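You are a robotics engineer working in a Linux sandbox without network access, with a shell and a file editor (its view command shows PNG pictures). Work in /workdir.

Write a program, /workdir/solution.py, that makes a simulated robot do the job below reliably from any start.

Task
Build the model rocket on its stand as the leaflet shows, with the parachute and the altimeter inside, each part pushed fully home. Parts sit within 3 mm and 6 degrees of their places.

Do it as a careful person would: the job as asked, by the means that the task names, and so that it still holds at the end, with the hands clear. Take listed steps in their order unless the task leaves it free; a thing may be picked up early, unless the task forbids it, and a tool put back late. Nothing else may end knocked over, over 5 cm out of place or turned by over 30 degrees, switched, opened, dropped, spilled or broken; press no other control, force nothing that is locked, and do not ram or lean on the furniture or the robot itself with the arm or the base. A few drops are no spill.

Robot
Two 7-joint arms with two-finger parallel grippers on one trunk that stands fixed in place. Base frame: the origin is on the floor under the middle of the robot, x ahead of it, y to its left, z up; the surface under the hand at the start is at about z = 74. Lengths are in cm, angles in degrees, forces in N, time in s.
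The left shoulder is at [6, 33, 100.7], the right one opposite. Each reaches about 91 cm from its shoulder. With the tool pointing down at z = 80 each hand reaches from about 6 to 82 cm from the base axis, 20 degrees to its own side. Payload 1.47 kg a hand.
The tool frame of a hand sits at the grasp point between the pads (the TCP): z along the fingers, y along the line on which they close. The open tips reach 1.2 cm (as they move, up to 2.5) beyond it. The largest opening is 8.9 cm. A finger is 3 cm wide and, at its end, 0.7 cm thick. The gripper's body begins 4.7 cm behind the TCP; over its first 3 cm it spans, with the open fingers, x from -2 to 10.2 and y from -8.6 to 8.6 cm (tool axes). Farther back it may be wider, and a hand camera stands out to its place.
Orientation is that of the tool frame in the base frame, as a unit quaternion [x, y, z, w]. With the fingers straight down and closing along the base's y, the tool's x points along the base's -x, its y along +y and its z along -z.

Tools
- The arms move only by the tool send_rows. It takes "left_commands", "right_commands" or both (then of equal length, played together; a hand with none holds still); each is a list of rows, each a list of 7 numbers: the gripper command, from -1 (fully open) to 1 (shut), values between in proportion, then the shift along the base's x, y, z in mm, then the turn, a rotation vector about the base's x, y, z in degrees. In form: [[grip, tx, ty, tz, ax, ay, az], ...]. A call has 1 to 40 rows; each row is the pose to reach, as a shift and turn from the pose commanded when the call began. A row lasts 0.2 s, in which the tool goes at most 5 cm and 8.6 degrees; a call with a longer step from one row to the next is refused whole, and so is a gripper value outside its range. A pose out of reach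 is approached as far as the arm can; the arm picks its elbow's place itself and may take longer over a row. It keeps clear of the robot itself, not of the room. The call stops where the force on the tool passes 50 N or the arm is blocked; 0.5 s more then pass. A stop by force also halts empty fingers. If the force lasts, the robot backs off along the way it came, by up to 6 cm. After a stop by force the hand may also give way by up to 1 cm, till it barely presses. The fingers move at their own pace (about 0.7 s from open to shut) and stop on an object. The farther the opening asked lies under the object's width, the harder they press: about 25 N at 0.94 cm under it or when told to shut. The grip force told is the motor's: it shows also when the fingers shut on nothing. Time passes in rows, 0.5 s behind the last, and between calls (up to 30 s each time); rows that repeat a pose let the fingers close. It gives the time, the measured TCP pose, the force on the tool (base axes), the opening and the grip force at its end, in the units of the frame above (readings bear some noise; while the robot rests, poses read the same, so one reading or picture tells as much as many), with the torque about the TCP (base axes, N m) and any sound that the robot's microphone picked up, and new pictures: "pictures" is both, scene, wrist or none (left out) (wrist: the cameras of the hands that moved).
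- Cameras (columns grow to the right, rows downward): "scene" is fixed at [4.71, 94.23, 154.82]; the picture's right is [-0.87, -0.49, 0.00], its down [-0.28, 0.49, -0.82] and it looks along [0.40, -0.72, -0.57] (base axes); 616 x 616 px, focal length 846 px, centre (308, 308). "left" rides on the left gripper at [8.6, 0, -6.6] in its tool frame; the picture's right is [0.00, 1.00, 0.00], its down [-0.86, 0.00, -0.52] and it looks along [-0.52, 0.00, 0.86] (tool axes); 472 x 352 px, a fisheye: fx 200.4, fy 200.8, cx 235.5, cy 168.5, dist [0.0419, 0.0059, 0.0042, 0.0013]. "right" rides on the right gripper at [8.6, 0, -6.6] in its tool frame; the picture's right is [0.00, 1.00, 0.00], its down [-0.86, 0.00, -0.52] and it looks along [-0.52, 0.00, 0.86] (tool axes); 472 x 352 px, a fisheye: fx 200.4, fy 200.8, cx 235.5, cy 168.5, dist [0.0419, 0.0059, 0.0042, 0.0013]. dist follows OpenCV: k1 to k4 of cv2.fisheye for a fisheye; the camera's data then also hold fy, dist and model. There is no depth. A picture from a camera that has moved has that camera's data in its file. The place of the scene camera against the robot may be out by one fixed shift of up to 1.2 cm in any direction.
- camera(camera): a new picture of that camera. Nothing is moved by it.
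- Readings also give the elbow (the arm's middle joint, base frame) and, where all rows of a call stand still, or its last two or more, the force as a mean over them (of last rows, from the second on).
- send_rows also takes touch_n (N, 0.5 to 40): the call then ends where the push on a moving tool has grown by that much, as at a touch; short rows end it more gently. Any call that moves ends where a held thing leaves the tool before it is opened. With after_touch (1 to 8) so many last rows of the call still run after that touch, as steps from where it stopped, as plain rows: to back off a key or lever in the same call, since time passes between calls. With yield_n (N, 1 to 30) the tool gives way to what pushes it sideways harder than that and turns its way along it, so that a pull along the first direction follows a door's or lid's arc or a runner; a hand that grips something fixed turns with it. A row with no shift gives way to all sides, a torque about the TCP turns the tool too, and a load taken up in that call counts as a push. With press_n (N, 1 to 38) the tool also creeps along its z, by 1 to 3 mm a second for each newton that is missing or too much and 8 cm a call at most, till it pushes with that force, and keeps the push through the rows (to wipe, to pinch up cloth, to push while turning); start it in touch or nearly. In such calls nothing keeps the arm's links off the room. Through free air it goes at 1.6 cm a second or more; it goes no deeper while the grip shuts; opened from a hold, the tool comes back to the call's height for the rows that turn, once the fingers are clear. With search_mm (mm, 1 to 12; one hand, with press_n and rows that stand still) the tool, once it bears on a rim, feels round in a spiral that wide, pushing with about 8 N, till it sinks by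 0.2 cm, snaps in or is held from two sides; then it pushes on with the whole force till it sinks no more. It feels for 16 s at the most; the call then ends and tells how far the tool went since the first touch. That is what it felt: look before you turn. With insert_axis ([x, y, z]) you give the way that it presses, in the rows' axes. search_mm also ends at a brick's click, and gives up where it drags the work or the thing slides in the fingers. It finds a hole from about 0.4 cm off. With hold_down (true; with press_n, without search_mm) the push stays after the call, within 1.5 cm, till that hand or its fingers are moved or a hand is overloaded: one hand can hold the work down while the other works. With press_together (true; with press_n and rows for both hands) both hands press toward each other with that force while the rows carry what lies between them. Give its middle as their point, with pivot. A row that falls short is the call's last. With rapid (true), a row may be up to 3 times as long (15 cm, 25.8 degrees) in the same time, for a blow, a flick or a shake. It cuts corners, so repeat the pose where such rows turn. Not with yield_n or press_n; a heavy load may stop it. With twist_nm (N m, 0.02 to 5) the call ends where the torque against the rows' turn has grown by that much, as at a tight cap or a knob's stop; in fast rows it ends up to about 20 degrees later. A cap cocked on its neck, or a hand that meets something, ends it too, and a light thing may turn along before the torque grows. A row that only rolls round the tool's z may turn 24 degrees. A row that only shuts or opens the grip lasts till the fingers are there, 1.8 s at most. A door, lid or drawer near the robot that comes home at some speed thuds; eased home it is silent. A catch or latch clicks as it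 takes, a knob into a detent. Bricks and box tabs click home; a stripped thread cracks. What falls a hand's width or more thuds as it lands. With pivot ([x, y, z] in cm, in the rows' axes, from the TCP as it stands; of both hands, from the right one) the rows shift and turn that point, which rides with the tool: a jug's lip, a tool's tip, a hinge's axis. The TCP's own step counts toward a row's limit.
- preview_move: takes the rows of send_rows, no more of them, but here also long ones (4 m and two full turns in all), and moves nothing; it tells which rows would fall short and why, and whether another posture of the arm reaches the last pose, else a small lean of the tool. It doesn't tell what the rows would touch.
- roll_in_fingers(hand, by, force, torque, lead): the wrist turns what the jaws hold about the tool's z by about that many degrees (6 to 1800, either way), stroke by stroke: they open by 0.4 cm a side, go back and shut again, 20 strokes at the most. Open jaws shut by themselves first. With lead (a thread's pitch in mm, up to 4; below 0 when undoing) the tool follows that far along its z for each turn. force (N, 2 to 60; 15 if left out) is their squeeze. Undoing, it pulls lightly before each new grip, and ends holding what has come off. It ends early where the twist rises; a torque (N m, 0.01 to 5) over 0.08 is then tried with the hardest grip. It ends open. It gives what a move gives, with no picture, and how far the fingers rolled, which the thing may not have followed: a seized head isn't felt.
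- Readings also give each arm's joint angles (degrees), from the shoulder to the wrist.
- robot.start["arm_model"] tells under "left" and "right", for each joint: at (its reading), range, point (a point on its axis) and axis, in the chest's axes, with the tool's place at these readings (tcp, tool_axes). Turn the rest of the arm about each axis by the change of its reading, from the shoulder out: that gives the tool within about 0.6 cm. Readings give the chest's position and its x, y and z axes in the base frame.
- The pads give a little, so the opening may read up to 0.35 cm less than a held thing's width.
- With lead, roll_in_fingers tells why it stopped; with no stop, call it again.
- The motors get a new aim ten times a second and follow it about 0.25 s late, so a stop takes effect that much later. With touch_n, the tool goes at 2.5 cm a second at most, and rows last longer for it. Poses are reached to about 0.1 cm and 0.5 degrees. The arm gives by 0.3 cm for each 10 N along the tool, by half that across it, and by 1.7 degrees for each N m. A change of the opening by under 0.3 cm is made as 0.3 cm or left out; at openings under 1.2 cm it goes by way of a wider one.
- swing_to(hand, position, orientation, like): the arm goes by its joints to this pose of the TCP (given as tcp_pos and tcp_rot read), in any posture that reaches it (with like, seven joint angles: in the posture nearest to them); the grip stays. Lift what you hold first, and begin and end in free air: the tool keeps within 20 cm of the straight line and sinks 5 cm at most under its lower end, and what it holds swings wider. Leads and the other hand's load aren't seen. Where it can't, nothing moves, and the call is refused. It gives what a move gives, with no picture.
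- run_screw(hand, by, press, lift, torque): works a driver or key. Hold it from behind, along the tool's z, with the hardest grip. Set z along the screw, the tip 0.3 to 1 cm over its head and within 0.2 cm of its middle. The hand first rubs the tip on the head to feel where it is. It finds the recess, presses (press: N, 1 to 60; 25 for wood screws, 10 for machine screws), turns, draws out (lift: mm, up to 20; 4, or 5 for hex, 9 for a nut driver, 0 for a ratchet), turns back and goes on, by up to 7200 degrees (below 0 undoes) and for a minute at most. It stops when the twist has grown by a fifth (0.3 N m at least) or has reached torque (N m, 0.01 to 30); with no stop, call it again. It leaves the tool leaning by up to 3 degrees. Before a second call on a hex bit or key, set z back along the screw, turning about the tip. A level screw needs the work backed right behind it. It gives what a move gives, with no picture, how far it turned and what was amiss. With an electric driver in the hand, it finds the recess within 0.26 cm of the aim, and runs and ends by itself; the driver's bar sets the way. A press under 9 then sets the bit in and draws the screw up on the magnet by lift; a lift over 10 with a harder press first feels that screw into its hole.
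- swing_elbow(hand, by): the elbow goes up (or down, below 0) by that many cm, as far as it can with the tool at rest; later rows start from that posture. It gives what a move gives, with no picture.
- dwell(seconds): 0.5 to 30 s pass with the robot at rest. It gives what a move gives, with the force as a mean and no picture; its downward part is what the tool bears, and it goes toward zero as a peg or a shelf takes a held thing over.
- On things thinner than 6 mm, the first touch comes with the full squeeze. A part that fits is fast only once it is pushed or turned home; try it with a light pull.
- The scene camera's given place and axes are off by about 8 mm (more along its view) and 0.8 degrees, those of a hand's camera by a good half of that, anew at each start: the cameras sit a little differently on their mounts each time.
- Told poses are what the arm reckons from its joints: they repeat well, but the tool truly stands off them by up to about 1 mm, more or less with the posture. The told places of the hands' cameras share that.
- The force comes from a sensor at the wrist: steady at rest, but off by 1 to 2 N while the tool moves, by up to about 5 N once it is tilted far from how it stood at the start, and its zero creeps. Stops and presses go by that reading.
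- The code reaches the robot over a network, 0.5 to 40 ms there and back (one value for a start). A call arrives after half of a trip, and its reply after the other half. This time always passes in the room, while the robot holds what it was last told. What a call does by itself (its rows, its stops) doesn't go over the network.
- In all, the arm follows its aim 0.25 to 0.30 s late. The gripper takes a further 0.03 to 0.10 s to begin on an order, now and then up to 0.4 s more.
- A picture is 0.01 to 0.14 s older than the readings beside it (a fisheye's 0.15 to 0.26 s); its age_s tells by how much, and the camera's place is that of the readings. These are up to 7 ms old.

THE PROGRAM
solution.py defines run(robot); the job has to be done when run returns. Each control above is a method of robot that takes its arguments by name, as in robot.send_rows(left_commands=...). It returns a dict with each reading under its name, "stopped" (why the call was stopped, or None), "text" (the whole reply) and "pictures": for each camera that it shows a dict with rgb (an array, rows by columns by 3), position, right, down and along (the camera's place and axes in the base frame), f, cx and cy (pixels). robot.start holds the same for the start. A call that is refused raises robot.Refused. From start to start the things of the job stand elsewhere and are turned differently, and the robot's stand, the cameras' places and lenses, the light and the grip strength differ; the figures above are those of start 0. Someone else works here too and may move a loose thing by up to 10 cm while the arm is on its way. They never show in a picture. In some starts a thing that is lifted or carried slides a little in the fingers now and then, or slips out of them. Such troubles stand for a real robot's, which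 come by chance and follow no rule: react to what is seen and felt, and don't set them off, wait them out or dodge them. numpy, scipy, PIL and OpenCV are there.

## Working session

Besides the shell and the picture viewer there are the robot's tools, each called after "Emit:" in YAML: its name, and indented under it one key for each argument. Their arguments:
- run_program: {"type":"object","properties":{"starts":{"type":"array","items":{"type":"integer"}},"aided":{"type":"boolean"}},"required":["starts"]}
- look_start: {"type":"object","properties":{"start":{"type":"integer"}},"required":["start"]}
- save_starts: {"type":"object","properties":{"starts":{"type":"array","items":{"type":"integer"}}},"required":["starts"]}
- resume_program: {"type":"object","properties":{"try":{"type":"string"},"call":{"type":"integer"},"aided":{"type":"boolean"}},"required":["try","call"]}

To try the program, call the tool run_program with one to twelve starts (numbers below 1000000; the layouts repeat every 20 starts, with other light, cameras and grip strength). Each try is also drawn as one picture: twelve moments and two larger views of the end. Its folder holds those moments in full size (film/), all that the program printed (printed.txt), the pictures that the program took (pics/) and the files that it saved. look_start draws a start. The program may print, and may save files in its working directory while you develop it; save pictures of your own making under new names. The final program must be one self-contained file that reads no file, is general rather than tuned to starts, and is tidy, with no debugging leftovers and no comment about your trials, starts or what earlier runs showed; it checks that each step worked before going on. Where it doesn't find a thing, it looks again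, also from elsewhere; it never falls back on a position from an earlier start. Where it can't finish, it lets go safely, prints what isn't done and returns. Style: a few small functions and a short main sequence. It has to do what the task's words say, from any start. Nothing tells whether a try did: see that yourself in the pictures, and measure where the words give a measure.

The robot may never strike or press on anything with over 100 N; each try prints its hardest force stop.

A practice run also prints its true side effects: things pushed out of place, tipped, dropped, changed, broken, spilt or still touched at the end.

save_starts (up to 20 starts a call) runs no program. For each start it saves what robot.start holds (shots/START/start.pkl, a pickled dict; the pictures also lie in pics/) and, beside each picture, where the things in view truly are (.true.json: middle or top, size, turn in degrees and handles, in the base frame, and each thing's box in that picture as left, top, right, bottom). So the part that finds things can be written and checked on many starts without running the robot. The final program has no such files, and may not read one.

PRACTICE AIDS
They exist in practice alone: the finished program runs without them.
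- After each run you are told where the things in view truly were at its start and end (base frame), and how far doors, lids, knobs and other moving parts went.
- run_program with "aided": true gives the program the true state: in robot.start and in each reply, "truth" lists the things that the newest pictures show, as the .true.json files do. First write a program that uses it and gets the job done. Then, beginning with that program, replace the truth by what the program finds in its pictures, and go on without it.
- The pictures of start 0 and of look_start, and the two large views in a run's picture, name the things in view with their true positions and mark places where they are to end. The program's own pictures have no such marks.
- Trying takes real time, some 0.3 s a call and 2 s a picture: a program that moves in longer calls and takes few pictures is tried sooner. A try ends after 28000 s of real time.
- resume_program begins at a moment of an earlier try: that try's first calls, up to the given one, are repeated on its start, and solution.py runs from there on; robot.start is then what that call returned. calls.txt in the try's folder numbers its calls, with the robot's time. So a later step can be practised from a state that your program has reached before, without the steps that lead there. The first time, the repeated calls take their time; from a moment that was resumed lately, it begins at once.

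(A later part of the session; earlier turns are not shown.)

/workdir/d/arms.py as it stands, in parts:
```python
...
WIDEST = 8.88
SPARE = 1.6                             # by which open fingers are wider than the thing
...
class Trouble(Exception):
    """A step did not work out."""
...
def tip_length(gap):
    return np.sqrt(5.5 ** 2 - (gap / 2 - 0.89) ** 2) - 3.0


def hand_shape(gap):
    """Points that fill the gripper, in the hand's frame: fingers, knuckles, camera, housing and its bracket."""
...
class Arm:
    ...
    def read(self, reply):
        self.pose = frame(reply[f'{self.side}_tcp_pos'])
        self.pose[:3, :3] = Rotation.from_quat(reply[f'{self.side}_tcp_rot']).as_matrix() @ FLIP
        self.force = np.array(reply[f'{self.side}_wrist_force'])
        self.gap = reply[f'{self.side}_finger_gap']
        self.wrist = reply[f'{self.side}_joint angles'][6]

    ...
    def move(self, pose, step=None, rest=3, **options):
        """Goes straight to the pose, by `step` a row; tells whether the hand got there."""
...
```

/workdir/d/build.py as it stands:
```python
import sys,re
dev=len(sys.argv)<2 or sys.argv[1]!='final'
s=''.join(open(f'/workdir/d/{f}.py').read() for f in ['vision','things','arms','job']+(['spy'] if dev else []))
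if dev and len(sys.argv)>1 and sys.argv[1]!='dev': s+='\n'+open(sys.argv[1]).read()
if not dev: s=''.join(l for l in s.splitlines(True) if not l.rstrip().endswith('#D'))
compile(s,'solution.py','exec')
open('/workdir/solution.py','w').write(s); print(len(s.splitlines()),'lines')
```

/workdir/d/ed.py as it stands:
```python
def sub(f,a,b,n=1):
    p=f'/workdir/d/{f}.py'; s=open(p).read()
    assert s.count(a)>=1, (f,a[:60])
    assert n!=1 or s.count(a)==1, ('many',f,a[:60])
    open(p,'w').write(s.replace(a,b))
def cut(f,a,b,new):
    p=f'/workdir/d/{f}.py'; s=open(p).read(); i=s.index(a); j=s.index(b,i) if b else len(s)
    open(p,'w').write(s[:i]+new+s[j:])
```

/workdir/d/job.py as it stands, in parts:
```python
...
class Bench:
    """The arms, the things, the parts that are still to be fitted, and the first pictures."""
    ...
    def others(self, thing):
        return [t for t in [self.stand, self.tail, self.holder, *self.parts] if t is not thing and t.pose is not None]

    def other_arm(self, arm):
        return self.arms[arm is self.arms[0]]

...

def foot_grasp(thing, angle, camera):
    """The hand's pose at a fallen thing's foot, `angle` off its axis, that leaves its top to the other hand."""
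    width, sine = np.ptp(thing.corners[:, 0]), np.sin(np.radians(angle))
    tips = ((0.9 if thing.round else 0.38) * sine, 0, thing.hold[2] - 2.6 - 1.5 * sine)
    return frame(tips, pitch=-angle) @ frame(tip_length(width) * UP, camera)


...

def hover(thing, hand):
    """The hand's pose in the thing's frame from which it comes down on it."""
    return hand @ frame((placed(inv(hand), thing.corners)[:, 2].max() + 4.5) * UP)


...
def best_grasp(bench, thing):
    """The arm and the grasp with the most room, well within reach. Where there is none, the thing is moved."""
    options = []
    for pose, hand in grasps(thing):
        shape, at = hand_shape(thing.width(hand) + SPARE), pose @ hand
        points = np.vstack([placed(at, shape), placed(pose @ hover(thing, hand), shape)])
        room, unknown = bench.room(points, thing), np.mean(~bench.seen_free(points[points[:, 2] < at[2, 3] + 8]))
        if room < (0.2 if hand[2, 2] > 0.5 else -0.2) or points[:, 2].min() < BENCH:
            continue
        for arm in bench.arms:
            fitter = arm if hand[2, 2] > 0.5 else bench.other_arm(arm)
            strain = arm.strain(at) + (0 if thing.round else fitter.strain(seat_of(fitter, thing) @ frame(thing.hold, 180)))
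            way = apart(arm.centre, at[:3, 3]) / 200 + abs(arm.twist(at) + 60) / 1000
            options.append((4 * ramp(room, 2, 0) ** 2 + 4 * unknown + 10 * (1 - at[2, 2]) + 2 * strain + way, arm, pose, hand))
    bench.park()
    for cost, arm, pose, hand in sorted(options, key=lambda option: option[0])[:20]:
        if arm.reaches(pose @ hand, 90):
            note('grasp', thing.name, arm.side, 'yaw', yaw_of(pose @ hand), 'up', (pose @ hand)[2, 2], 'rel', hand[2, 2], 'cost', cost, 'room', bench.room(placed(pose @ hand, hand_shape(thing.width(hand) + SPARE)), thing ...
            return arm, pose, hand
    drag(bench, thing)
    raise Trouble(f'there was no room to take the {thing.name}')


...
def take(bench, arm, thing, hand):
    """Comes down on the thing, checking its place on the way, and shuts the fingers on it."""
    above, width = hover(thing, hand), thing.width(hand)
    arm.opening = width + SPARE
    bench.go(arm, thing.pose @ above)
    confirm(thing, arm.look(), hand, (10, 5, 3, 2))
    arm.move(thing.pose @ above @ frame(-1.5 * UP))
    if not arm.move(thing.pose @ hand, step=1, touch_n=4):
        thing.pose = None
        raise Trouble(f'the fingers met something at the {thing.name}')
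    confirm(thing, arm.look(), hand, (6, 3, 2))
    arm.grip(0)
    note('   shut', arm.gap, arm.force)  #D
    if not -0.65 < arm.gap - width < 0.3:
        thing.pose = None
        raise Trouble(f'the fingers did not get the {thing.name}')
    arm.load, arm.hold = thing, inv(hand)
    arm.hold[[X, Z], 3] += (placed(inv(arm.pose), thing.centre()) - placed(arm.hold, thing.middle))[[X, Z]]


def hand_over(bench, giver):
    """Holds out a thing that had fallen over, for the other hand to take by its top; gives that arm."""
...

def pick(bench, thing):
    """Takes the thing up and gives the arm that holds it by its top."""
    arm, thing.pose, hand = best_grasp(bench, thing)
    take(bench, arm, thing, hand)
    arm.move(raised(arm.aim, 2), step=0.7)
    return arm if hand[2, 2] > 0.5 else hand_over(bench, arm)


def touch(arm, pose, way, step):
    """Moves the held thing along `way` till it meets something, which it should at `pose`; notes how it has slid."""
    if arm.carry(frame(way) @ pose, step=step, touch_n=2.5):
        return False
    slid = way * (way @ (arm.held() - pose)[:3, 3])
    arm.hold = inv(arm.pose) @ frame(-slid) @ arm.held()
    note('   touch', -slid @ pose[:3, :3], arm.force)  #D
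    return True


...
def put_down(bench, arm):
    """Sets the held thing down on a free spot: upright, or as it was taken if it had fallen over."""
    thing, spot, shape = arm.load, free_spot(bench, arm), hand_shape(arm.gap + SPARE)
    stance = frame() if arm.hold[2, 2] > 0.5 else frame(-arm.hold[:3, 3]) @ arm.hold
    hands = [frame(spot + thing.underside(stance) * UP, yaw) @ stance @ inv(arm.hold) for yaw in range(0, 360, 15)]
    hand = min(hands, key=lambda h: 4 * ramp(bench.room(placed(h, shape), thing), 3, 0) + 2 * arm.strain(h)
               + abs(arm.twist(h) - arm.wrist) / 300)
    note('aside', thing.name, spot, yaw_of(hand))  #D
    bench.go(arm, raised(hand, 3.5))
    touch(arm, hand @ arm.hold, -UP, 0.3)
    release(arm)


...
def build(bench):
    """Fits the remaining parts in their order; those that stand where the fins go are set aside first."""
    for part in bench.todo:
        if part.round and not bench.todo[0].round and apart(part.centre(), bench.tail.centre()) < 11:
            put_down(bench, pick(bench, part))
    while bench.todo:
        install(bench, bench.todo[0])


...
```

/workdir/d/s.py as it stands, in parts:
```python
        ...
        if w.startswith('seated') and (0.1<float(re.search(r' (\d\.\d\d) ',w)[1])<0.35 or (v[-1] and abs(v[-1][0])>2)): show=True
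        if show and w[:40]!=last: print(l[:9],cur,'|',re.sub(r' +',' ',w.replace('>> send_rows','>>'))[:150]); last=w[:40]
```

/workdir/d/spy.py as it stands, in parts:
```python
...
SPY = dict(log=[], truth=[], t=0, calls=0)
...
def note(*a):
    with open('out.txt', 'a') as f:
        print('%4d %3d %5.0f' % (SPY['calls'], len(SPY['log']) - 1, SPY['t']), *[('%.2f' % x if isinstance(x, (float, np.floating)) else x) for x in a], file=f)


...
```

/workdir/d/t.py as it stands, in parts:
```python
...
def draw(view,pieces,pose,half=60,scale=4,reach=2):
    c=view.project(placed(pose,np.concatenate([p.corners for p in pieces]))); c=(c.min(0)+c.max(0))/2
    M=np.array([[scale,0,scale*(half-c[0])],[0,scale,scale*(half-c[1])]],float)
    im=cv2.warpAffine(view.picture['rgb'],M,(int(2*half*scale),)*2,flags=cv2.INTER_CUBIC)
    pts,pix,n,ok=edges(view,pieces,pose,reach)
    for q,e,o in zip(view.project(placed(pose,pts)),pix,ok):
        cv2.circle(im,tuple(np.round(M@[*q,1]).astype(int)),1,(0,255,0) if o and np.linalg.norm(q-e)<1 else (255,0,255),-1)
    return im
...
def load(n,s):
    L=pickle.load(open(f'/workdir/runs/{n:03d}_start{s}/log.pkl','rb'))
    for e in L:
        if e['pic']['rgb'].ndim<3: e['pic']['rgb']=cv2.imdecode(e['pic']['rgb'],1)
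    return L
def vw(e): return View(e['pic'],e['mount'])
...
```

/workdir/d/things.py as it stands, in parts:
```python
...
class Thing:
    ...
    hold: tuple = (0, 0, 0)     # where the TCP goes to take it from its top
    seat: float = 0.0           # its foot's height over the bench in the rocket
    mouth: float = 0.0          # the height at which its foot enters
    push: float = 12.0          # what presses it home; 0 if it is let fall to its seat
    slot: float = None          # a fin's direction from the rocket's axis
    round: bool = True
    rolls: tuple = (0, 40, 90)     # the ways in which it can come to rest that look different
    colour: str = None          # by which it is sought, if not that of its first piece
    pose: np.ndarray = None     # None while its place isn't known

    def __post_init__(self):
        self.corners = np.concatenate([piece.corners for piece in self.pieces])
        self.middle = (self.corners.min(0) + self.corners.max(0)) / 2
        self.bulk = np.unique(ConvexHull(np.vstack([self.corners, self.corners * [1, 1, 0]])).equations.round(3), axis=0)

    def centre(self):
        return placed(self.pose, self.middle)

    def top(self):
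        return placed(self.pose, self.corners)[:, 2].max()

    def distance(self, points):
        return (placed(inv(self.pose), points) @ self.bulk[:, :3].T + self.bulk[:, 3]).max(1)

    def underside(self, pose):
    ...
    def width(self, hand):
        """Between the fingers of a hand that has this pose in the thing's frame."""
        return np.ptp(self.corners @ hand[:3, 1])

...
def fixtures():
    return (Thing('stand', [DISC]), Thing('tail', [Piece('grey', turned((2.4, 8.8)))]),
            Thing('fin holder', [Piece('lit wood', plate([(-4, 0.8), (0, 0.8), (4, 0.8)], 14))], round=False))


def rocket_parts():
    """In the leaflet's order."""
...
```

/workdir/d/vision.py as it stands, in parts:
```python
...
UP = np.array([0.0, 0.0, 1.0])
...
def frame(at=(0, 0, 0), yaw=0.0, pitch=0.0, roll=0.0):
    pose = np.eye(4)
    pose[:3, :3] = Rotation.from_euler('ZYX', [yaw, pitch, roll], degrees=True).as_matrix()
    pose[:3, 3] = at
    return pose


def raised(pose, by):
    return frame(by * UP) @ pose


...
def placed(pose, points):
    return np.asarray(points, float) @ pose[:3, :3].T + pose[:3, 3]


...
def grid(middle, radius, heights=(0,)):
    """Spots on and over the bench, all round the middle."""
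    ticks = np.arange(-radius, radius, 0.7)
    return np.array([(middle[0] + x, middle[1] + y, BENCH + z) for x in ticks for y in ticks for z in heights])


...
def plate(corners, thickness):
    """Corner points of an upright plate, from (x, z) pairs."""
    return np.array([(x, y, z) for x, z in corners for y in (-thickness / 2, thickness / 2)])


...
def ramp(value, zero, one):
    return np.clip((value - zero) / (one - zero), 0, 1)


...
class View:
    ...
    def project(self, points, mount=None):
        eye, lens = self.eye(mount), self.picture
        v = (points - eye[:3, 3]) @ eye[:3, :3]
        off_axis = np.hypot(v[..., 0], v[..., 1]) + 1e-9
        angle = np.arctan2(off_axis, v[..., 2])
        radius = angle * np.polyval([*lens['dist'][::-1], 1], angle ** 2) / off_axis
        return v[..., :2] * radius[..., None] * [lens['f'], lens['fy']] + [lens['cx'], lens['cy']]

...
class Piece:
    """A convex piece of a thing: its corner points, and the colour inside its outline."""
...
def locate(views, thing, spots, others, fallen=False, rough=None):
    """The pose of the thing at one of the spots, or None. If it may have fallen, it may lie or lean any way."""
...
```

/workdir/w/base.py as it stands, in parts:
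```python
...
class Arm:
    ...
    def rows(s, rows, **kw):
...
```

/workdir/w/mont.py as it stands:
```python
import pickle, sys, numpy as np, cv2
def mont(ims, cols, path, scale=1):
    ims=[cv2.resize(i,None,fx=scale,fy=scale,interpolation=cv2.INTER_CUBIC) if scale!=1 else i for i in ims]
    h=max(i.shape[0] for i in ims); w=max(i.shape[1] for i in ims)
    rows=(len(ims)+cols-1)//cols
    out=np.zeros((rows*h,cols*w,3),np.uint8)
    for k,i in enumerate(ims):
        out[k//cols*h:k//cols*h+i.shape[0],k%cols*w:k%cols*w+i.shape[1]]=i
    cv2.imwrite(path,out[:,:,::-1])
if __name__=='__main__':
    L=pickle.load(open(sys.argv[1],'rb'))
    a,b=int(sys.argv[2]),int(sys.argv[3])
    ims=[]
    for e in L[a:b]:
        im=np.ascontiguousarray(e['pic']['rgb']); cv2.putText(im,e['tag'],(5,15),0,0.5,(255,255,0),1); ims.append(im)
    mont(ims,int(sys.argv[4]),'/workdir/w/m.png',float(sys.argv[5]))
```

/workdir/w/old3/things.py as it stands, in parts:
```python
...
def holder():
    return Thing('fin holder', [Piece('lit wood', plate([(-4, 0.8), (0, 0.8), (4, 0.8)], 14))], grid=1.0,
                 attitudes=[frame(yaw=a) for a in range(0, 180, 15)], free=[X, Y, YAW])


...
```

View /workdir/w/m.png

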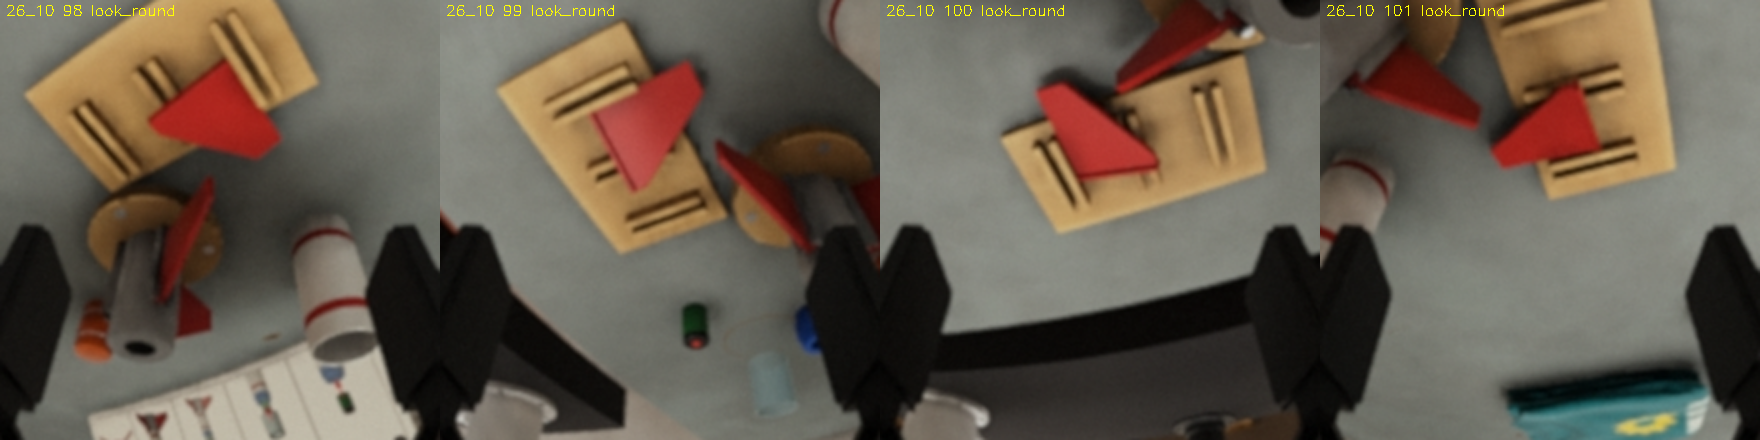

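```bash
cd /workdir; python3 - <<'E'
import sys; sys.path.insert(0,'d')
from ed import *
cut('job',"def foot_grasp(","def hover(",'''def side_grasps(thing):
    """Poses of the fingertips on a fallen thing: at its foot, which leaves its top free, or on both its ends."""
    if thing.round:
        foot = [frame((0.9 * sine, 0, thing.hold[2] - 2.6 - 1.5 * sine), pitch=-angle)
                for angle, sine in ((90, 1), (110, 0.94), (135, 0.7))]
        ends = [frame((0.9, 0, thing.middle[2]), pitch=-90)]
    else:
        foot = [frame((2.9, 0.38 * face, z), 90 * face, -angle) for face in (1, -1) for z in (0.3, 1, 1.8) for angle in (70, 90, 110)]
        ends = [frame((1.2, 0.38 * face, 2.5), 90 * face, -90) for face in (1, -1)]
    return [tips @ frame(yaw=yaw + turn) for places, yaw in ((foot, 0), (ends, 90)) for tips in places for turn in (0, 180)]


def grasps(thing):
    """The ways to take the thing from above, each as the thing's pose and the hand's pose in it."""
    hands = [frame(thing.hold, 180, lean) for lean in ((0, -20) if thing.round else (0,))]
    hands += [tips @ frame(tip_length(thing.width(tips)) * UP) for tips in side_grasps(thing) if thing.width(tips) < WIDEST - SPARE]
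    poses = [thing.pose @ frame(yaw=spin) for spin in range(0, 360, 15 if thing.round else 360)]
    return [(pose, hand) for pose in poses for hand in hands if (pose @ hand)[2, 2] > 0.65]


def by_top(hand):
    return hand[2, 2] > 0.5


def by_ends(hand):
    return abs(hand[2, 1]) > 0.5


''')
sub('job',"room < (0.2 if hand[2, 2] > 0.5 else -0.2)","room < (0.2 if by_top(hand) else -0.2)")
sub('job',"fitter = arm if hand[2, 2] > 0.5 else","fitter = arm if by_top(hand) else")
sub('job',"""            options.append((4 * ramp(room, 2, 0) ** 2 + 4 * unknown + 10 * (1 - at[2, 2]) + 2 * strain + way, arm, pose, hand))
""","""            cost = 4 * ramp(room, 2, 0) ** 2 + 4 * unknown + 10 * (1 - at[2, 2]) + 2 * strain + way + 3 * by_ends(hand)
            options.append((cost, arm, pose, hand))
""")
sub('job',"""    if not arm.move(thing.pose @ hand, step=1, touch_n=4):
""","""    arm.move(thing.pose @ hand, step=1, touch_n=4)
    if norm((arm.pose - thing.pose @ hand)[:3, 3]) > 0.5:
""")
cut('job',"def pick(bench","def touch(",'''def lift(bench, thing):
    """Takes the thing up in whichever way it can be had; gives the arm."""
    arm, thing.pose, hand = best_grasp(bench, thing)
    take(bench, arm, thing, hand)
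    arm.move(raised(arm.aim, 2), step=0.7)
    return arm


def pick(bench, thing):
    """Gives an arm that holds the thing by its top."""
    arm = lift(bench, thing)
    if by_ends(inv(arm.hold)):
        raise Trouble(f'the {thing.name} has to be taken anew')
    return arm if by_top(arm.hold) else hand_over(bench, arm)


''')
sub('job',"stance = frame() if arm.hold[2, 2] > 0.5 else","stance = frame() if by_top(arm.hold) else")
sub('job',"put_down(bench, pick(bench, part))","put_down(bench, lift(bench, part))")
sub('things',"""    pose: np.ndarray = None ""","""    ridges: tuple = ()          # corner points of what stands out from its pieces
    pose: np.ndarray = None """)
sub('things',"""        self.bulk = np.unique(ConvexHull(np.vstack([self.corners, self.corners * [1, 1, 0]])).equations.round(3), axis=0)
""","""        self.solids = [np.unique(ConvexHull(np.vstack([corners, corners * [1, 1, 0]])).equations.round(3), axis=0)
                       for corners in (self.corners, *self.ridges)]
""")
sub('things',"""        return (placed(inv(self.pose), points) @ self.bulk[:, :3].T + self.bulk[:, 3]).max(1)
""","""        points = placed(inv(self.pose), points)
        return np.min([(points @ faces[:, :3].T + faces[:, 3]).max(1) for faces in self.solids], 0)
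""")
sub('things',"14))], round=False))","14))], round=False,\n                  ridges=[plate([(-2.3, 1.7), (2.3, 1.7)], 1.2) + (0, y, 0) for y in (-4.5, 0, 4.5)]))")
E
cat > d/t22.py <<'E'
exec(open('/workdir/d/t.py').read())
def setup(L,i):
    b=Bench.__new__(Bench); b.stand,b.tail,b.holder=fixtures(); b.parts=rocket_parts(); b.views=[vw(e) for e in L[:20]]
    for t in [b.stand,b.tail,b.holder,*b.parts]: t.pose=L[i]['poses'].get(t.name)
    return b
L=load(26,10); b=setup(L,101); V=[vw(e) for e in L[98:102]]
R=[Piece('lit wood',r) for r in b.holder.ridges]
ims=[]
for v in V:
    im=draw(v,b.holder.pieces,b.holder.pose,60,4)
    c=v.project(placed(b.holder.pose,b.holder.corners)); c=(c.min(0)+c.max(0))/2
    for r in b.holder.ridges:
        for q in v.project(placed(b.holder.pose,r)): cv2.circle(im,tuple(np.round(4*(q-c+60)).astype(int)),2,(0,0,255),-1)
    ims.append(im)
mont(ims,4,'/workdir/w/m.png')
t=b.parts[2]; note=lambda *a:0
t.pose=locate(V,t,grid((41.6,-2.4),4,(0,2)),b.others(t),True); print(t.centre(),t.pose[:3,:3])
for pose,hand in grasps(t):
    pts=placed(pose@hand,hand_shape(t.width(hand)+SPARE))
    print(hand[:3,3],hand[:3,2],by_ends(hand),'%.2f'%(pose@hand)[2,2],{o.name:round(float(o.distance(pts).min()),2) for o in b.others(t) if o.distance(pts).min()<1})
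E
python3 d/t22.py
```

```text
[41.41 -2.47 75.82] [[ 1.   -0.    0.06]
 [ 0.05  0.41 -0.91]
 [-0.02  0.91  0.41]]
[2.9  1.61 1.02] [-0.    0.94  0.34] False 1.00 {'fin holder': -0.44}
[2.9  1.61 1.02] [-0.    0.94  0.34] False 1.00 {'tail': -0.43, 'fin holder': -0.44}
[2.9  1.74 0.3 ] [-0.  1.  0.] False 0.91 {'fin holder': -0.42}
[2.9  1.74 0.3 ] [-0.  1.  0.] False 0.91 {'fin holder': -0.42}
[ 2.9   1.61 -0.42] [-0.    0.94 -0.34] False 0.72 {'fin holder': -0.5}
[ 2.9   1.61 -0.42] [-0.    0.94 -0.34] False 0.72 {'fin holder': -0.5}
[2.9  1.61 1.72] [-0.    0.94  0.34] False 1.00 {'fin holder': -0.14}
[2.9  1.61 1.72] [-0.    0.94  0.34] False 1.00 {'tail': -0.46, 'fin holder': -0.14}
[2.9  1.74 1.  ] [-0.  1.  0.] False 0.91 {'fin holder': -0.17}
[2.9  1.74 1.  ] [-0.  1.  0.] False 0.91 {'fin holder': -0.17}
[2.9  1.61 0.28] [-0.    0.94 -0.34] False 0.72 {'fin holder': -0.6}
[2.9  1.61 0.28] [-0.    0.94 -0.34] False 0.72 {'fin holder': -0.6}
[2.9  1.61 2.52] [-0.    0.94  0.34] False 1.00 {'fin holder': 0.07}
[2.9  1.61 2.52] [-0.    0.94  0.34] False 1.00 {'tail': -0.13, 'fin holder': 0.07}
[2.9  1.74 1.8 ] [-0.  1.  0.] False 0.91 {'fin holder': 0.2}
[2.9  1.74 1.8 ] [-0.  1.  0.] False 0.91 {'fin holder': 0.2}
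[2.9  1.61 1.08] [-0.    0.94 -0.34] False 0.72 {'fin holder': -0.3}
[2.9  1.61 1.08] [-0.    0.94 -0.34] False 0.72 {'fin holder': -0.3}
[1.2  1.88 2.5 ] [-0.  1.  0.] True 0.91 {'fin holder': -0.44}
[1.2  1.88 2.5 ] [-0.  1.  0.] True 0.91 {'fin holder': -0.44, 'body tube': 0.92}
```

View /workdir/w/m.png

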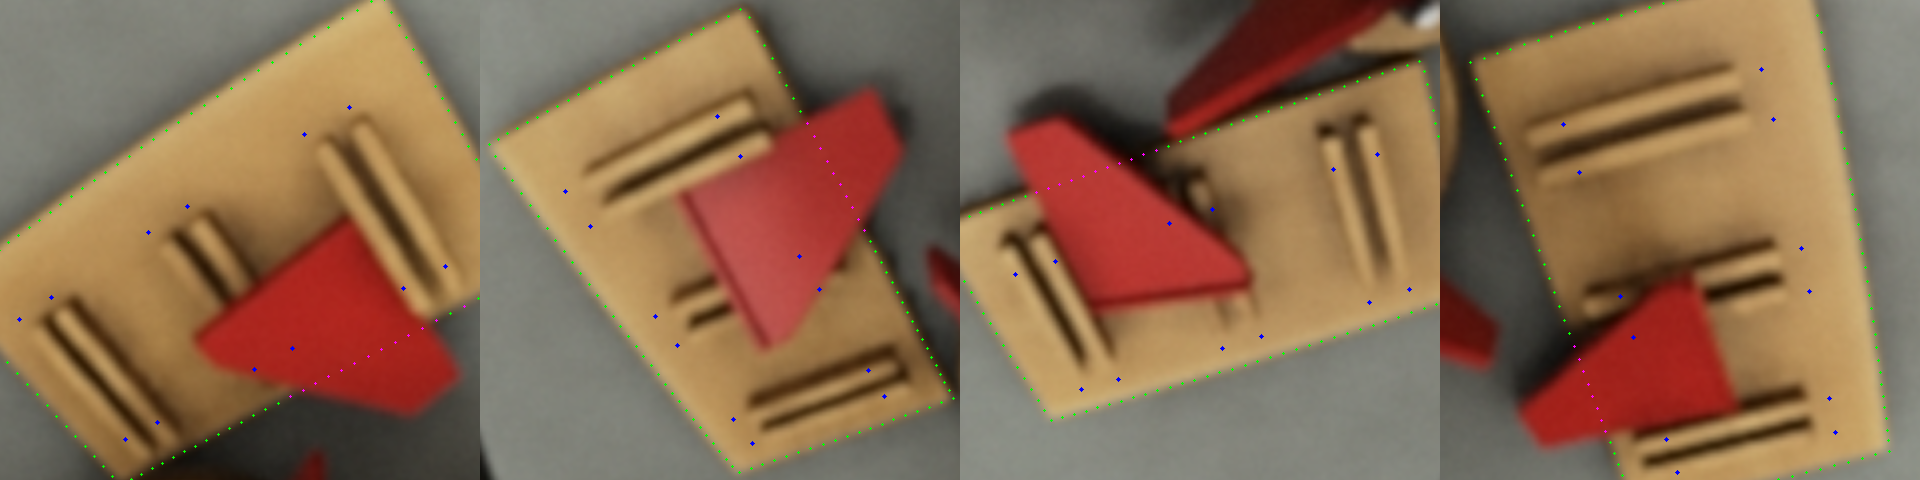

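```bash
cd /workdir; cat > d/x5.py <<'E'
# drops parts somewhere on their way
import random
LIMIT = 30
DROP = dict(done=Counter(), count=0, at=None, rng=None)
def hook(spy, name, k):
    b = SPY['bench']
    if DROP['rng'] is None: DROP['rng'] = random.Random(int(spy.start['pictures']['left']['rgb'].sum()) + SEED)
    rng = DROP['rng']
    if b.todo[0].name == STOP: b.todo.clear(); raise Trouble('enough')
    if name == 'send_rows':
        side = 'left' if 'left_commands' in k else 'right'; arm = b.arms[side == 'right']; rows = k[side + '_commands']
        if arm.load and DROP['done'][arm.load.name] < TIMES and arm.load.name in WHICH and b.todo[0] is arm.load and by_top(arm.hold) and arm.pose[2, 3] < 100 and not b.other_arm(arm).load:
            if DROP['at'] is None: DROP['at'], DROP['count'] = rng.randint(*SPAN), 0
            j = DROP['at'] - DROP['count']
            if 'touch_n' in k: j = 0
            if j < len(rows):
                DROP['done'][arm.load.name] += 1; DROP['at'] = None
                g = 1 - 2 * (arm.gap + 1.2) / WIDEST
                new = [list(r) for r in rows[:j + 2]]
                for r in new[max(j - 2, 0):]: r[0] = g
                r = spy.robot.send_rows(**{side + '_commands': new})
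                r = spy.robot.send_rows(**{side + '_commands': [[1, 0, 0, 0, 0, 0, 0]] * 2})
                note('DROP', arm.load.name, r[side + '_tcp_pos'])
                return {**r, 'stopped': 'the held thing left the tool'}
            DROP['count'] += len(rows)
    return getattr(spy.robot, name)(**k)
import builtins
def print(*a, **k):
    if 'file' in k: builtins.print(*a, **k)
SEED, TIMES, SPAN, STOP = 0, 1, (7, 16), 'body tube'
WHICH = ['fin 1', 'fin 2', 'fin 3']
E
sed -i "s/if b.todo\[0\].name == STOP/if b.todo and b.todo[0].name == STOP/" d/x5.py; python3 d/build.py d/x5.py
```

```text
1190 lines
```

Emit:
run_program:
  starts: [10,13,14,15]
  aided: true

```text
start 10: the program ran to its end; ended at 1152 s after 665 calls; force stops 0; side effects: none; picture: runs/027_start10/film.png
truly, at the start (base frame, cm): rocket fin middle [38.5, 0.6, 77.3], turned 2.0 degrees; rocket fin middle [38.6, -3.9, 77.3], turned 2.0 degrees; rocket fin middle [38.8, -8.4, 77.3], turned 2.0 degrees; white body tube middle [53.3, -1.0, 78.5], turned -84.0 degrees; packed parachute middle [53.1, -20.6, 76.4], turned 26.0 degrees; blue coupler middle [46.1, -26.4, 75.7], turned -115.0 degrees; rocket altimeter middle [55.2, -10.3, 75.7], turned 171.0 degrees; clear payload tube middle [39.9, -33.9, 76.8], turned -121.0 degrees; red nose cone middle [30.8, 19.6, 77.8], turned 46.0 degrees; rocket tail middle [48.1, -11.0, 79.0], turned -90.0 degrees; fin holder middle [38.5, -3.9, 74.9], turned -88.0 degrees; folded teal t-shirt middle [43.8, 39.8, 77.1], turned -89.0 degrees; rocket leaflet middle [79.0, -19.8, 87.3], turned -78.0 degrees; folded teal t-shirt middle [44.1, 40.2, 75.0], turned -91.0 degrees
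truly, at the end (base frame, cm): rocket fin middle [45.5, -15.2, 78.2], turned -119.0 degrees; rocket fin middle [45.4, -6.8, 78.2], turned 120.0 degrees; rocket fin middle [52.7, -10.9, 78.2], turned 0.0 degrees; white body tube middle [53.3, -1.0, 78.5], turned -84.0 degrees; packed parachute middle [53.1, -20.6, 76.4], turned 26.0 degrees; blue coupler middle [46.1, -26.4, 75.7], turned -115.0 degrees; rocket altimeter middle [36.2, -20.4, 75.7], turned -152.0 degrees; clear payload tube middle [39.9, -33.9, 76.8], turned -121.0 degrees; red nose cone middle [30.8, 19.6, 77.8], turned 46.0 degrees; folded teal t-shirt middle [43.8, 39.8, 77.1], turned -89.0 degrees; folded teal t-shirt middle [44.1, 40.2, 75.0], turned -91.0 degrees

start 13: the program ran to its end; ended at 890 s after 531 calls; force stops 0; side effects: none; picture: runs/027_start13/film.png
truly, at the start (base frame, cm): rocket fin middle [39.0, 13.2, 77.3], turned 11.0 degrees; rocket fin middle [39.9, 8.8, 77.3], turned 11.0 degrees; rocket fin middle [40.8, 4.4, 77.3], turned 11.0 degrees; white body tube middle [64.1, 4.5, 78.5], turned 19.0 degrees; packed parachute middle [41.2, -12.0, 76.4], turned 4.0 degrees; blue coupler middle [47.0, -29.6, 75.7], turned -48.0 degrees; rocket altimeter middle [46.0, -2.2, 75.7], turned 84.0 degrees; clear payload tube middle [53.5, -19.0, 76.8], turned 65.0 degrees; red nose cone middle [61.9, -7.5, 77.8], turned 91.0 degrees; rocket tail middle [48.1, -11.0, 79.0], turned -90.0 degrees; fin holder middle [39.8, 8.8, 74.9], turned -79.0 degrees; folded teal t-shirt middle [43.8, 39.8, 77.1], turned -89.0 degrees; folded teal t-shirt middle [44.1, 40.2, 75.0], turned -91.0 degrees
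truly, at the end (base frame, cm): rocket fin middle [45.5, -15.2, 78.2], turned -120.0 degrees; rocket fin middle [45.1, -6.9, 78.2], turned 123.0 degrees; rocket fin middle [52.6, -10.7, 78.2], turned 3.0 degrees; white body tube middle [64.1, 4.5, 78.5], turned 19.0 degrees; packed parachute middle [33.2, -8.2, 76.4], turned 12.0 degrees; blue coupler middle [47.0, -29.6, 75.7], turned -48.0 degrees; rocket altimeter middle [36.3, -20.3, 75.7], turned 72.0 degrees; clear payload tube middle [37.4, -29.1, 76.8], turned 30.0 degrees; red nose cone middle [61.9, -7.5, 77.8], turned 91.0 degrees; folded teal t-shirt middle [43.8, 39.8, 77.1], turned -89.0 degrees; folded teal t-shirt middle [44.1, 40.2, 75.0], turned -91.0 degrees

start 14: the program ran to its end; ended at 1253 s after 706 calls; force stops 0; side effects: none; picture: runs/027_start14/film.png
truly, at the start (base frame, cm): rocket fin middle [45.3, 26.9, 77.3], turned -2.0 degrees; rocket fin middle [45.2, 22.4, 77.3], turned -2.0 degrees; rocket fin middle [45.1, 17.9, 77.3], turned -2.0 degrees; white body tube middle [41.5, -0.8, 78.5], turned -45.0 degrees; packed parachute middle [56.0, 10.6, 76.4], turned 149.0 degrees; blue coupler middle [47.9, -15.8, 75.7], turned 133.0 degrees; rocket altimeter middle [68.6, -13.1, 75.7], turned 27.0 degrees; clear payload tube middle [61.9, -4.8, 76.8], turned -19.0 degrees; red nose cone middle [55.7, -15.3, 77.8], turned 56.0 degrees; rocket tail middle [53.1, -1.0, 79.0], turned -90.0 degrees; fin holder middle [45.1, 22.4, 74.9], turned -92.0 degrees; folded teal t-shirt middle [48.8, 49.8, 77.1], turned -89.0 degrees; folded teal t-shirt middle [49.1, 50.2, 75.0], turned -91.0 degrees
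truly, at the end (base frame, cm): rocket fin middle [50.0, 19.9, 74.7], turned -8.0 degrees; rocket fin middle [50.4, 3.2, 78.2], turned 120.0 degrees; rocket fin middle [57.6, -1.0, 78.2], turned -1.0 degrees; white body tube middle [41.5, -0.8, 78.5], turned -45.0 degrees; packed parachute middle [56.0, 10.6, 76.4], turned 149.0 degrees; blue coupler middle [47.9, -15.8, 75.7], turned 133.0 degrees; rocket altimeter middle [68.6, -13.1, 75.7], turned 27.0 degrees; clear payload tube middle [52.9, -25.0, 76.8], turned -75.0 degrees; red nose cone middle [55.7, -15.3, 77.8], turned 56.0 degrees; folded teal t-shirt middle [48.8, 49.8, 77.1], turned -89.0 degrees; folded teal t-shirt middle [49.1, 50.2, 75.0], turned -91.0 degrees

start 15: the program ran to its end; ended at 742 s after 456 calls; force stops 0; side effects: none; picture: runs/027_start15/film.png
truly, at the start (base frame, cm): rocket fin middle [42.5, 18.8, 77.3], turned 28.0 degrees; rocket fin middle [44.6, 14.9, 77.3], turned 28.0 degrees; rocket fin middle [46.7, 10.9, 77.3], turned 28.0 degrees; white body tube middle [58.0, 4.0, 78.5], turned -40.0 degrees; packed parachute middle [46.8, -29.9, 76.4], turned -77.0 degrees; blue coupler middle [49.9, -9.3, 75.7], turned 53.0 degrees; rocket altimeter middle [45.8, -17.7, 75.7], turned -128.0 degrees; clear payload tube middle [33.3, -6.0, 76.8], turned 114.0 degrees; red nose cone middle [42.0, 32.1, 77.8], turned -146.0 degrees; fin holder middle [44.5, 14.8, 74.9], turned -62.0 degrees; rocket tail middle [48.1, -1.0, 79.0], turned -90.0 degrees; folded teal t-shirt middle [43.8, 49.8, 77.1], turned -89.0 degrees; folded teal t-shirt middle [44.1, 50.2, 75.0], turned -91.0 degrees; rocket leaflet middle [74.2, -2.7, 87.3], turned -91.0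 degrees
truly, at the end (base frame, cm): rocket fin middle [45.5, -5.2, 78.2], turned -119.0 degrees; rocket fin middle [45.3, 3.1, 78.2], turned 121.0 degrees; rocket fin middle [52.7, -0.9, 78.2], turned 1.0 degrees; white body tube middle [58.0, 4.0, 78.5], turned -40.0 degrees; packed parachute middle [46.8, -29.9, 76.4], turned -77.0 degrees; blue coupler middle [34.9, 6.5, 75.8], turned -4.0 degrees; rocket altimeter middle [45.8, -17.7, 75.7], turned -128.0 degrees; clear payload tube middle [33.3, -6.0, 76.8], turned 114.0 degrees; red nose cone middle [42.0, 32.1, 77.8], turned -146.0 degrees; folded teal t-shirt middle [43.8, 49.8, 77.1], turned -89.0 degrees; folded teal t-shirt middle [44.1, 50.2, 75.0], turned -91.0 degrees
```

```bash
cd /workdir; sed -i "s/^        if show and w\[:40\]!=last/        if w.startswith('>> send_rows []') or (w.startswith('seated') and ' 0.00 ' in w): show=False\n        if show and w[:40]!=last/" d/s.py; python3 -W ignore d/s.py 27 | grep -v "short\|out of reach\|slipped out" | cut -c1-150 | head -90; python3 d/j.py 27
```

```text
== 027_start10
  92  24  altime right | confirm altimeter 0.07 [-0.09 -0.25 0. ] err [-0.7 5.04 -0.05] true [55.8, -15.6, 75.7] tilt 0/0
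  92  24  altime right | TROUBLE the altimeter is not where it was
 132  34  altime right | seek altimeter err [-0.18 -0.14 -0.05] true [55.8, -15.6, 75.7] tilt 0/0
 162  38  fin 1  right | DROP fin 1 [39.06, -11.1, 90.2]
 223  54  fin 1  right | seek fin 1 err [-0.21 -0.2 0.1 ] true [39.9, -14.3, 74.3] tilt 90/90
 225  54  fin 1  right | DRAG fin 1 [ 39.69 -14.5 74.4 ] [-0.87 -0.5 0. ] 1.73
 231  54  fin 1  right | TROUBLE there was no room to take the fin 1
 290  70  fin 1  right | seek fin 1 err [-0.22 -0.1 0.1 ] true [35.8, -16.9, 74.3] tilt 90/90
 293  70  fin 1 1 left | grasp fin 1 left yaw 88.83 up 1.00 rel 0.00 cost 0.33 room 1.99
 313  74  fin 1 1 left | confirm fin 1 0.60 [-1.2 -0.09 0. ] err [-0.94 -0.09 0.46] true [42.1, -11.9, 110.2] tilt 0/2
 324  75  fin 1 1 left | TROUBLE the fin 1 did not meet the top of the tail
 365  82  fin 1 1 left | confirm fin 1 0.92 [1.08 0.19 0. ] err [0.03 0.08 0.01] true [39.5, 11.0, 76.5] tilt 0/0
 376  84  fin 1 1 left | touch [ 0. 0. -0.5]
 420  88  fin 2  right | DROP fin 2 [38.26, -4.06, 90.25]
 488 103  fin 2  right | touch [ 0.43 -0. 0. ]
 529 107  fin 3 3 left | DROP fin 3 [44.18, -1.31, 90.27]
 590 123  fin 3 3 left | seek fin 3 err [-0.16 -0.12 0.06] true [44.0, -2.7, 75.3] tilt 70/74
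 593 123  fin 3  right | grasp fin 3 right yaw -108.76 up 0.98 rel 0.34 cost 5.10 room 0.01
 614 127  fin 3  right | confirm fin 3 0.43 [0.34 0.01 0. ] err [-0.75 0.06 0.24] true [41.9, 12.1, 106.9] tilt 0/4
 629 128  fin 3  right | touch [-0.66 0. 0. ]
 656 130  fin 3  right | TROUBLE enough
 662 130  fin 3  right | END []
== 027_start13
 127  28  clear  right | confirm clear tube 0.42 [-0.13 -0.03 0. ] err [-0.2 -0.13 0. ] true [53.5, -19.0, 76.8] tilt 0/0
 150  31  fin 1 1 left | DROP fin 1 [40.72, 4.56, 88.16]
 207  45  fin 1 1 left | confirm fin 1 0.81 [-0.67 -0. 0. ] err [-0.47 0.02 0. ] true [40.7, 4.6, 77.3] tilt 0/0
 219  46  fin 1 1 left | touch [ 0.6 -0. 0. ]
 258  50  fin 2  right | DROP fin 2 [41.94, 3.85, 90.01]
 344  65  fin 2  right | TURN -2.46
 354  67  fin 2  right | seated fin 2 0.73 [-0.02 -0.24 0.07] err [-0.1 0.06 0. ] true [45.3, -6.9, 78.2] tilt 0/1 [4.0]
 367  69  fin 3 3 left | DROP fin 3 [43.92, 6.78, 90.2]
 428  85  fin 3 3 left | seek fin 3 err [ 0.08 0.1 -0.14] true [46.5, 17.6, 74.3] tilt 91/90
 431  85  fin 3  right | grasp fin 3 right yaw -126.90 up 1.00 rel 0.00 cost 1.76 room 1.01
 466  90  fin 3  right | touch [ 0.55 -0. 0. ]
 483  90  fin 3  right | home 0.46 [-1.2 1.5 9.3]
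 512  91  fin 3  right | TURN -2.48
 522  93  fin 3  right | seated fin 3 0.74 [ 0.16 0.11 -0.07] err [-0.15 0.05 0. ] true [45.5, -15.2, 78.2] tilt 0/1 [3.0]
 522  93  fin 3  right | TROUBLE enough
 528  93  fin 3  right | END []
== 027_start14
  96  25  clear  right | confirm clear tube 0.43 [-0.03 -0.03 0. ] err [-0.08 0.12 0. ] true [61.9, -4.8, 76.8] tilt 0/0
 115  27  fin 1 1 left | DROP fin 1 [44.98, 18.01, 88.28]
 222  46  fin 2 2 left | DROP fin 2 [48.51, 13.93, 90.27]
 283  62  fin 2 2 left | seek fin 2 err [ 0.11 -0.1 -0.13] true [46.5, 17.9, 76.1] tilt 94/89
 286  62  fin 2 2 left | grasp fin 2 left yaw 74.52 up 1.00 rel 0.00 cost 2.64 room 0.68
 318  67  fin 2 2 left | touch [ 0. 0. -0.38]
 322  67  fin 2 2 left | touch [0.55 0. 0. ]
 361  71  fin 3 3 left | DROP fin 3 [49.21, 20.12, 90.07]
 422  87  fin 3 3 left | seek fin 3 err [ 0.04 -0.08 -0.21] true [50.4, 21.5, 75.2] tilt 96/96
 425  87  fin 3 3 left | grasp fin 3 left yaw -177.16 up 0.91 rel 0.00 cost 8.49 room 0.24
 434  89  fin 3 3 left | TROUBLE the fingers did not get the fin 3
 496 105  fin 3 3 left | seek fin 3 err [-0.03 -0.08 -0.3 ] true [50.1, 19.9, 74.7] tilt 90/90
 498 105  fin 3 3 left | DRAG fin 3 [50.07 19.82 74.4 ] [1. 0. 0.] 1.59
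 503 105  fin 3 3 left | TROUBLE there was no room to take the fin 3
 562 121  fin 3 3 left | seek fin 3 err [-0.03 -0.08 -0.3 ] true [50.1, 19.9, 74.7] tilt 90/90
 564 121  fin 3 3 left | DRAG fin 3 [50.07 19.82 74.4 ] [1. 0. 0.] 1.61
 569 121  fin 3 3 left | TROUBLE there was no room to take the fin 3
 628 137  fin 3 3 left | seek fin 3 err [ 0.02 -0.02 -0.3 ] true [50.0, 19.8, 74.7] tilt 90/90
 630 137  fin 3 3 left | DRAG fin 3 [50.02 19.78 74.4 ] [1. 0. 0.] 1.64
 635 137  fin 3 3 left | TROUBLE there was no room to take the fin 3
 694 153  fin 3 3 left | seek fin 3 err [-0.03 -0.04 -0.3 ] true [50.1, 19.8, 74.7] tilt 90/90
 696 153  fin 3 3 left | DRAG fin 3 [50.07 19.76 74.4 ] [1. 0. 0.] 1.67
 701 153  fin 3 3 left | TROUBLE there was no room to take the fin 3
 703 153  fin 3 3 left | END ['fin 3', 'body tube', 'parachute', 'coupler', 'altimeter', 'clear tube', 'nose cone']
== 027_start15
 118  27  fin 1 1 left | DROP fin 1 [43.38, 5.63, 90.24]
 181  43  fin 1 1 left | seek fin 1 err [-0.01 0.02 -0.21] true [44.9, 9.7, 77.3] tilt 1/0
 203  46  fin 1 1 left | touch [ 0.4 -0. 0. ]
 243  50  fin 2  right | DROP fin 2 [45.74, 11.17, 90.27]
 352  69  fin 3 3 left | DROP fin 3 [42.16, 18.54, 90.32]
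 451  86  fin 3 3 left | TROUBLE enough
 453  86  fin 3 3 left | END []
027_start10 elbow y -45.0 38.0 j1 -83.0 82.0 swings 41 dev [10.6  3.8  3.1] after -18.0 14.0
027_start13 elbow y -48.0 37.0 j1 -29.0 78.0 swings 28 dev [10.3  3.3  3. ] after -9.0 33.0
027_start14 elbow y -42.0 40.0 j1 -30.0 83.0 swings 46 dev [7.3 3.5 2.4] after -9.0 8.0
027_start15 elbow y -46.0 39.0 j1 -22.0 81.0 swings 24 dev [7.3 2.5 2.6] after -21.0 10.0
```

```bash
cd /workdir; ls; wc -l d/*.py; cat d/build.py
```

```text
d
pics
runs
shots
solution.py
start0
w
  135 d/arms.py
    7 d/build.py
   14 d/e.py
    8 d/ed.py
   20 d/j.py
  538 d/job.py
   22 d/s.py
   88 d/spy.py
   25 d/t.py
   17 d/t1.py
   26 d/t10.py
   17 d/t11.py
    7 d/t12.py
   30 d/t13.py
   13 d/t14.py
   11 d/t15.py
   16 d/t16.py
   13 d/t17.py
    8 d/t18.py
   10 d/t19.py
   16 d/t2.py
    8 d/t20.py
   11 d/t21.py
   20 d/t22.py
   20 d/t3.py
    8 d/t4.py
   19 d/t5.py
   45 d/t6.py
   25 d/t7.py
   30 d/t8.py
   20 d/t9.py
   84 d/things.py
   14 d/v.py
  313 d/vision.py
   25 d/x1.py
   49 d/x2.py
   27 d/x3.py
    3 d/x4.py
   31 d/x5.py
 1793 total
import sys,re
dev=len(sys.argv)<2 or sys.argv[1]!='final'
s=''.join(open(f'/workdir/d/{f}.py').read() for f in ['vision','things','arms','job']+(['spy'] if dev else []))
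if dev and len(sys.argv)>1 and sys.argv[1]!='dev': s+='\n'+open(sys.argv[1]).read()
if not dev: s=''.join(l for l in s.splitlines(True) if not l.rstrip().endswith('#D'))
compile(s,'solution.py','exec')
open('/workdir/solution.py','w').write(s); print(len(s.splitlines()),'lines')
```

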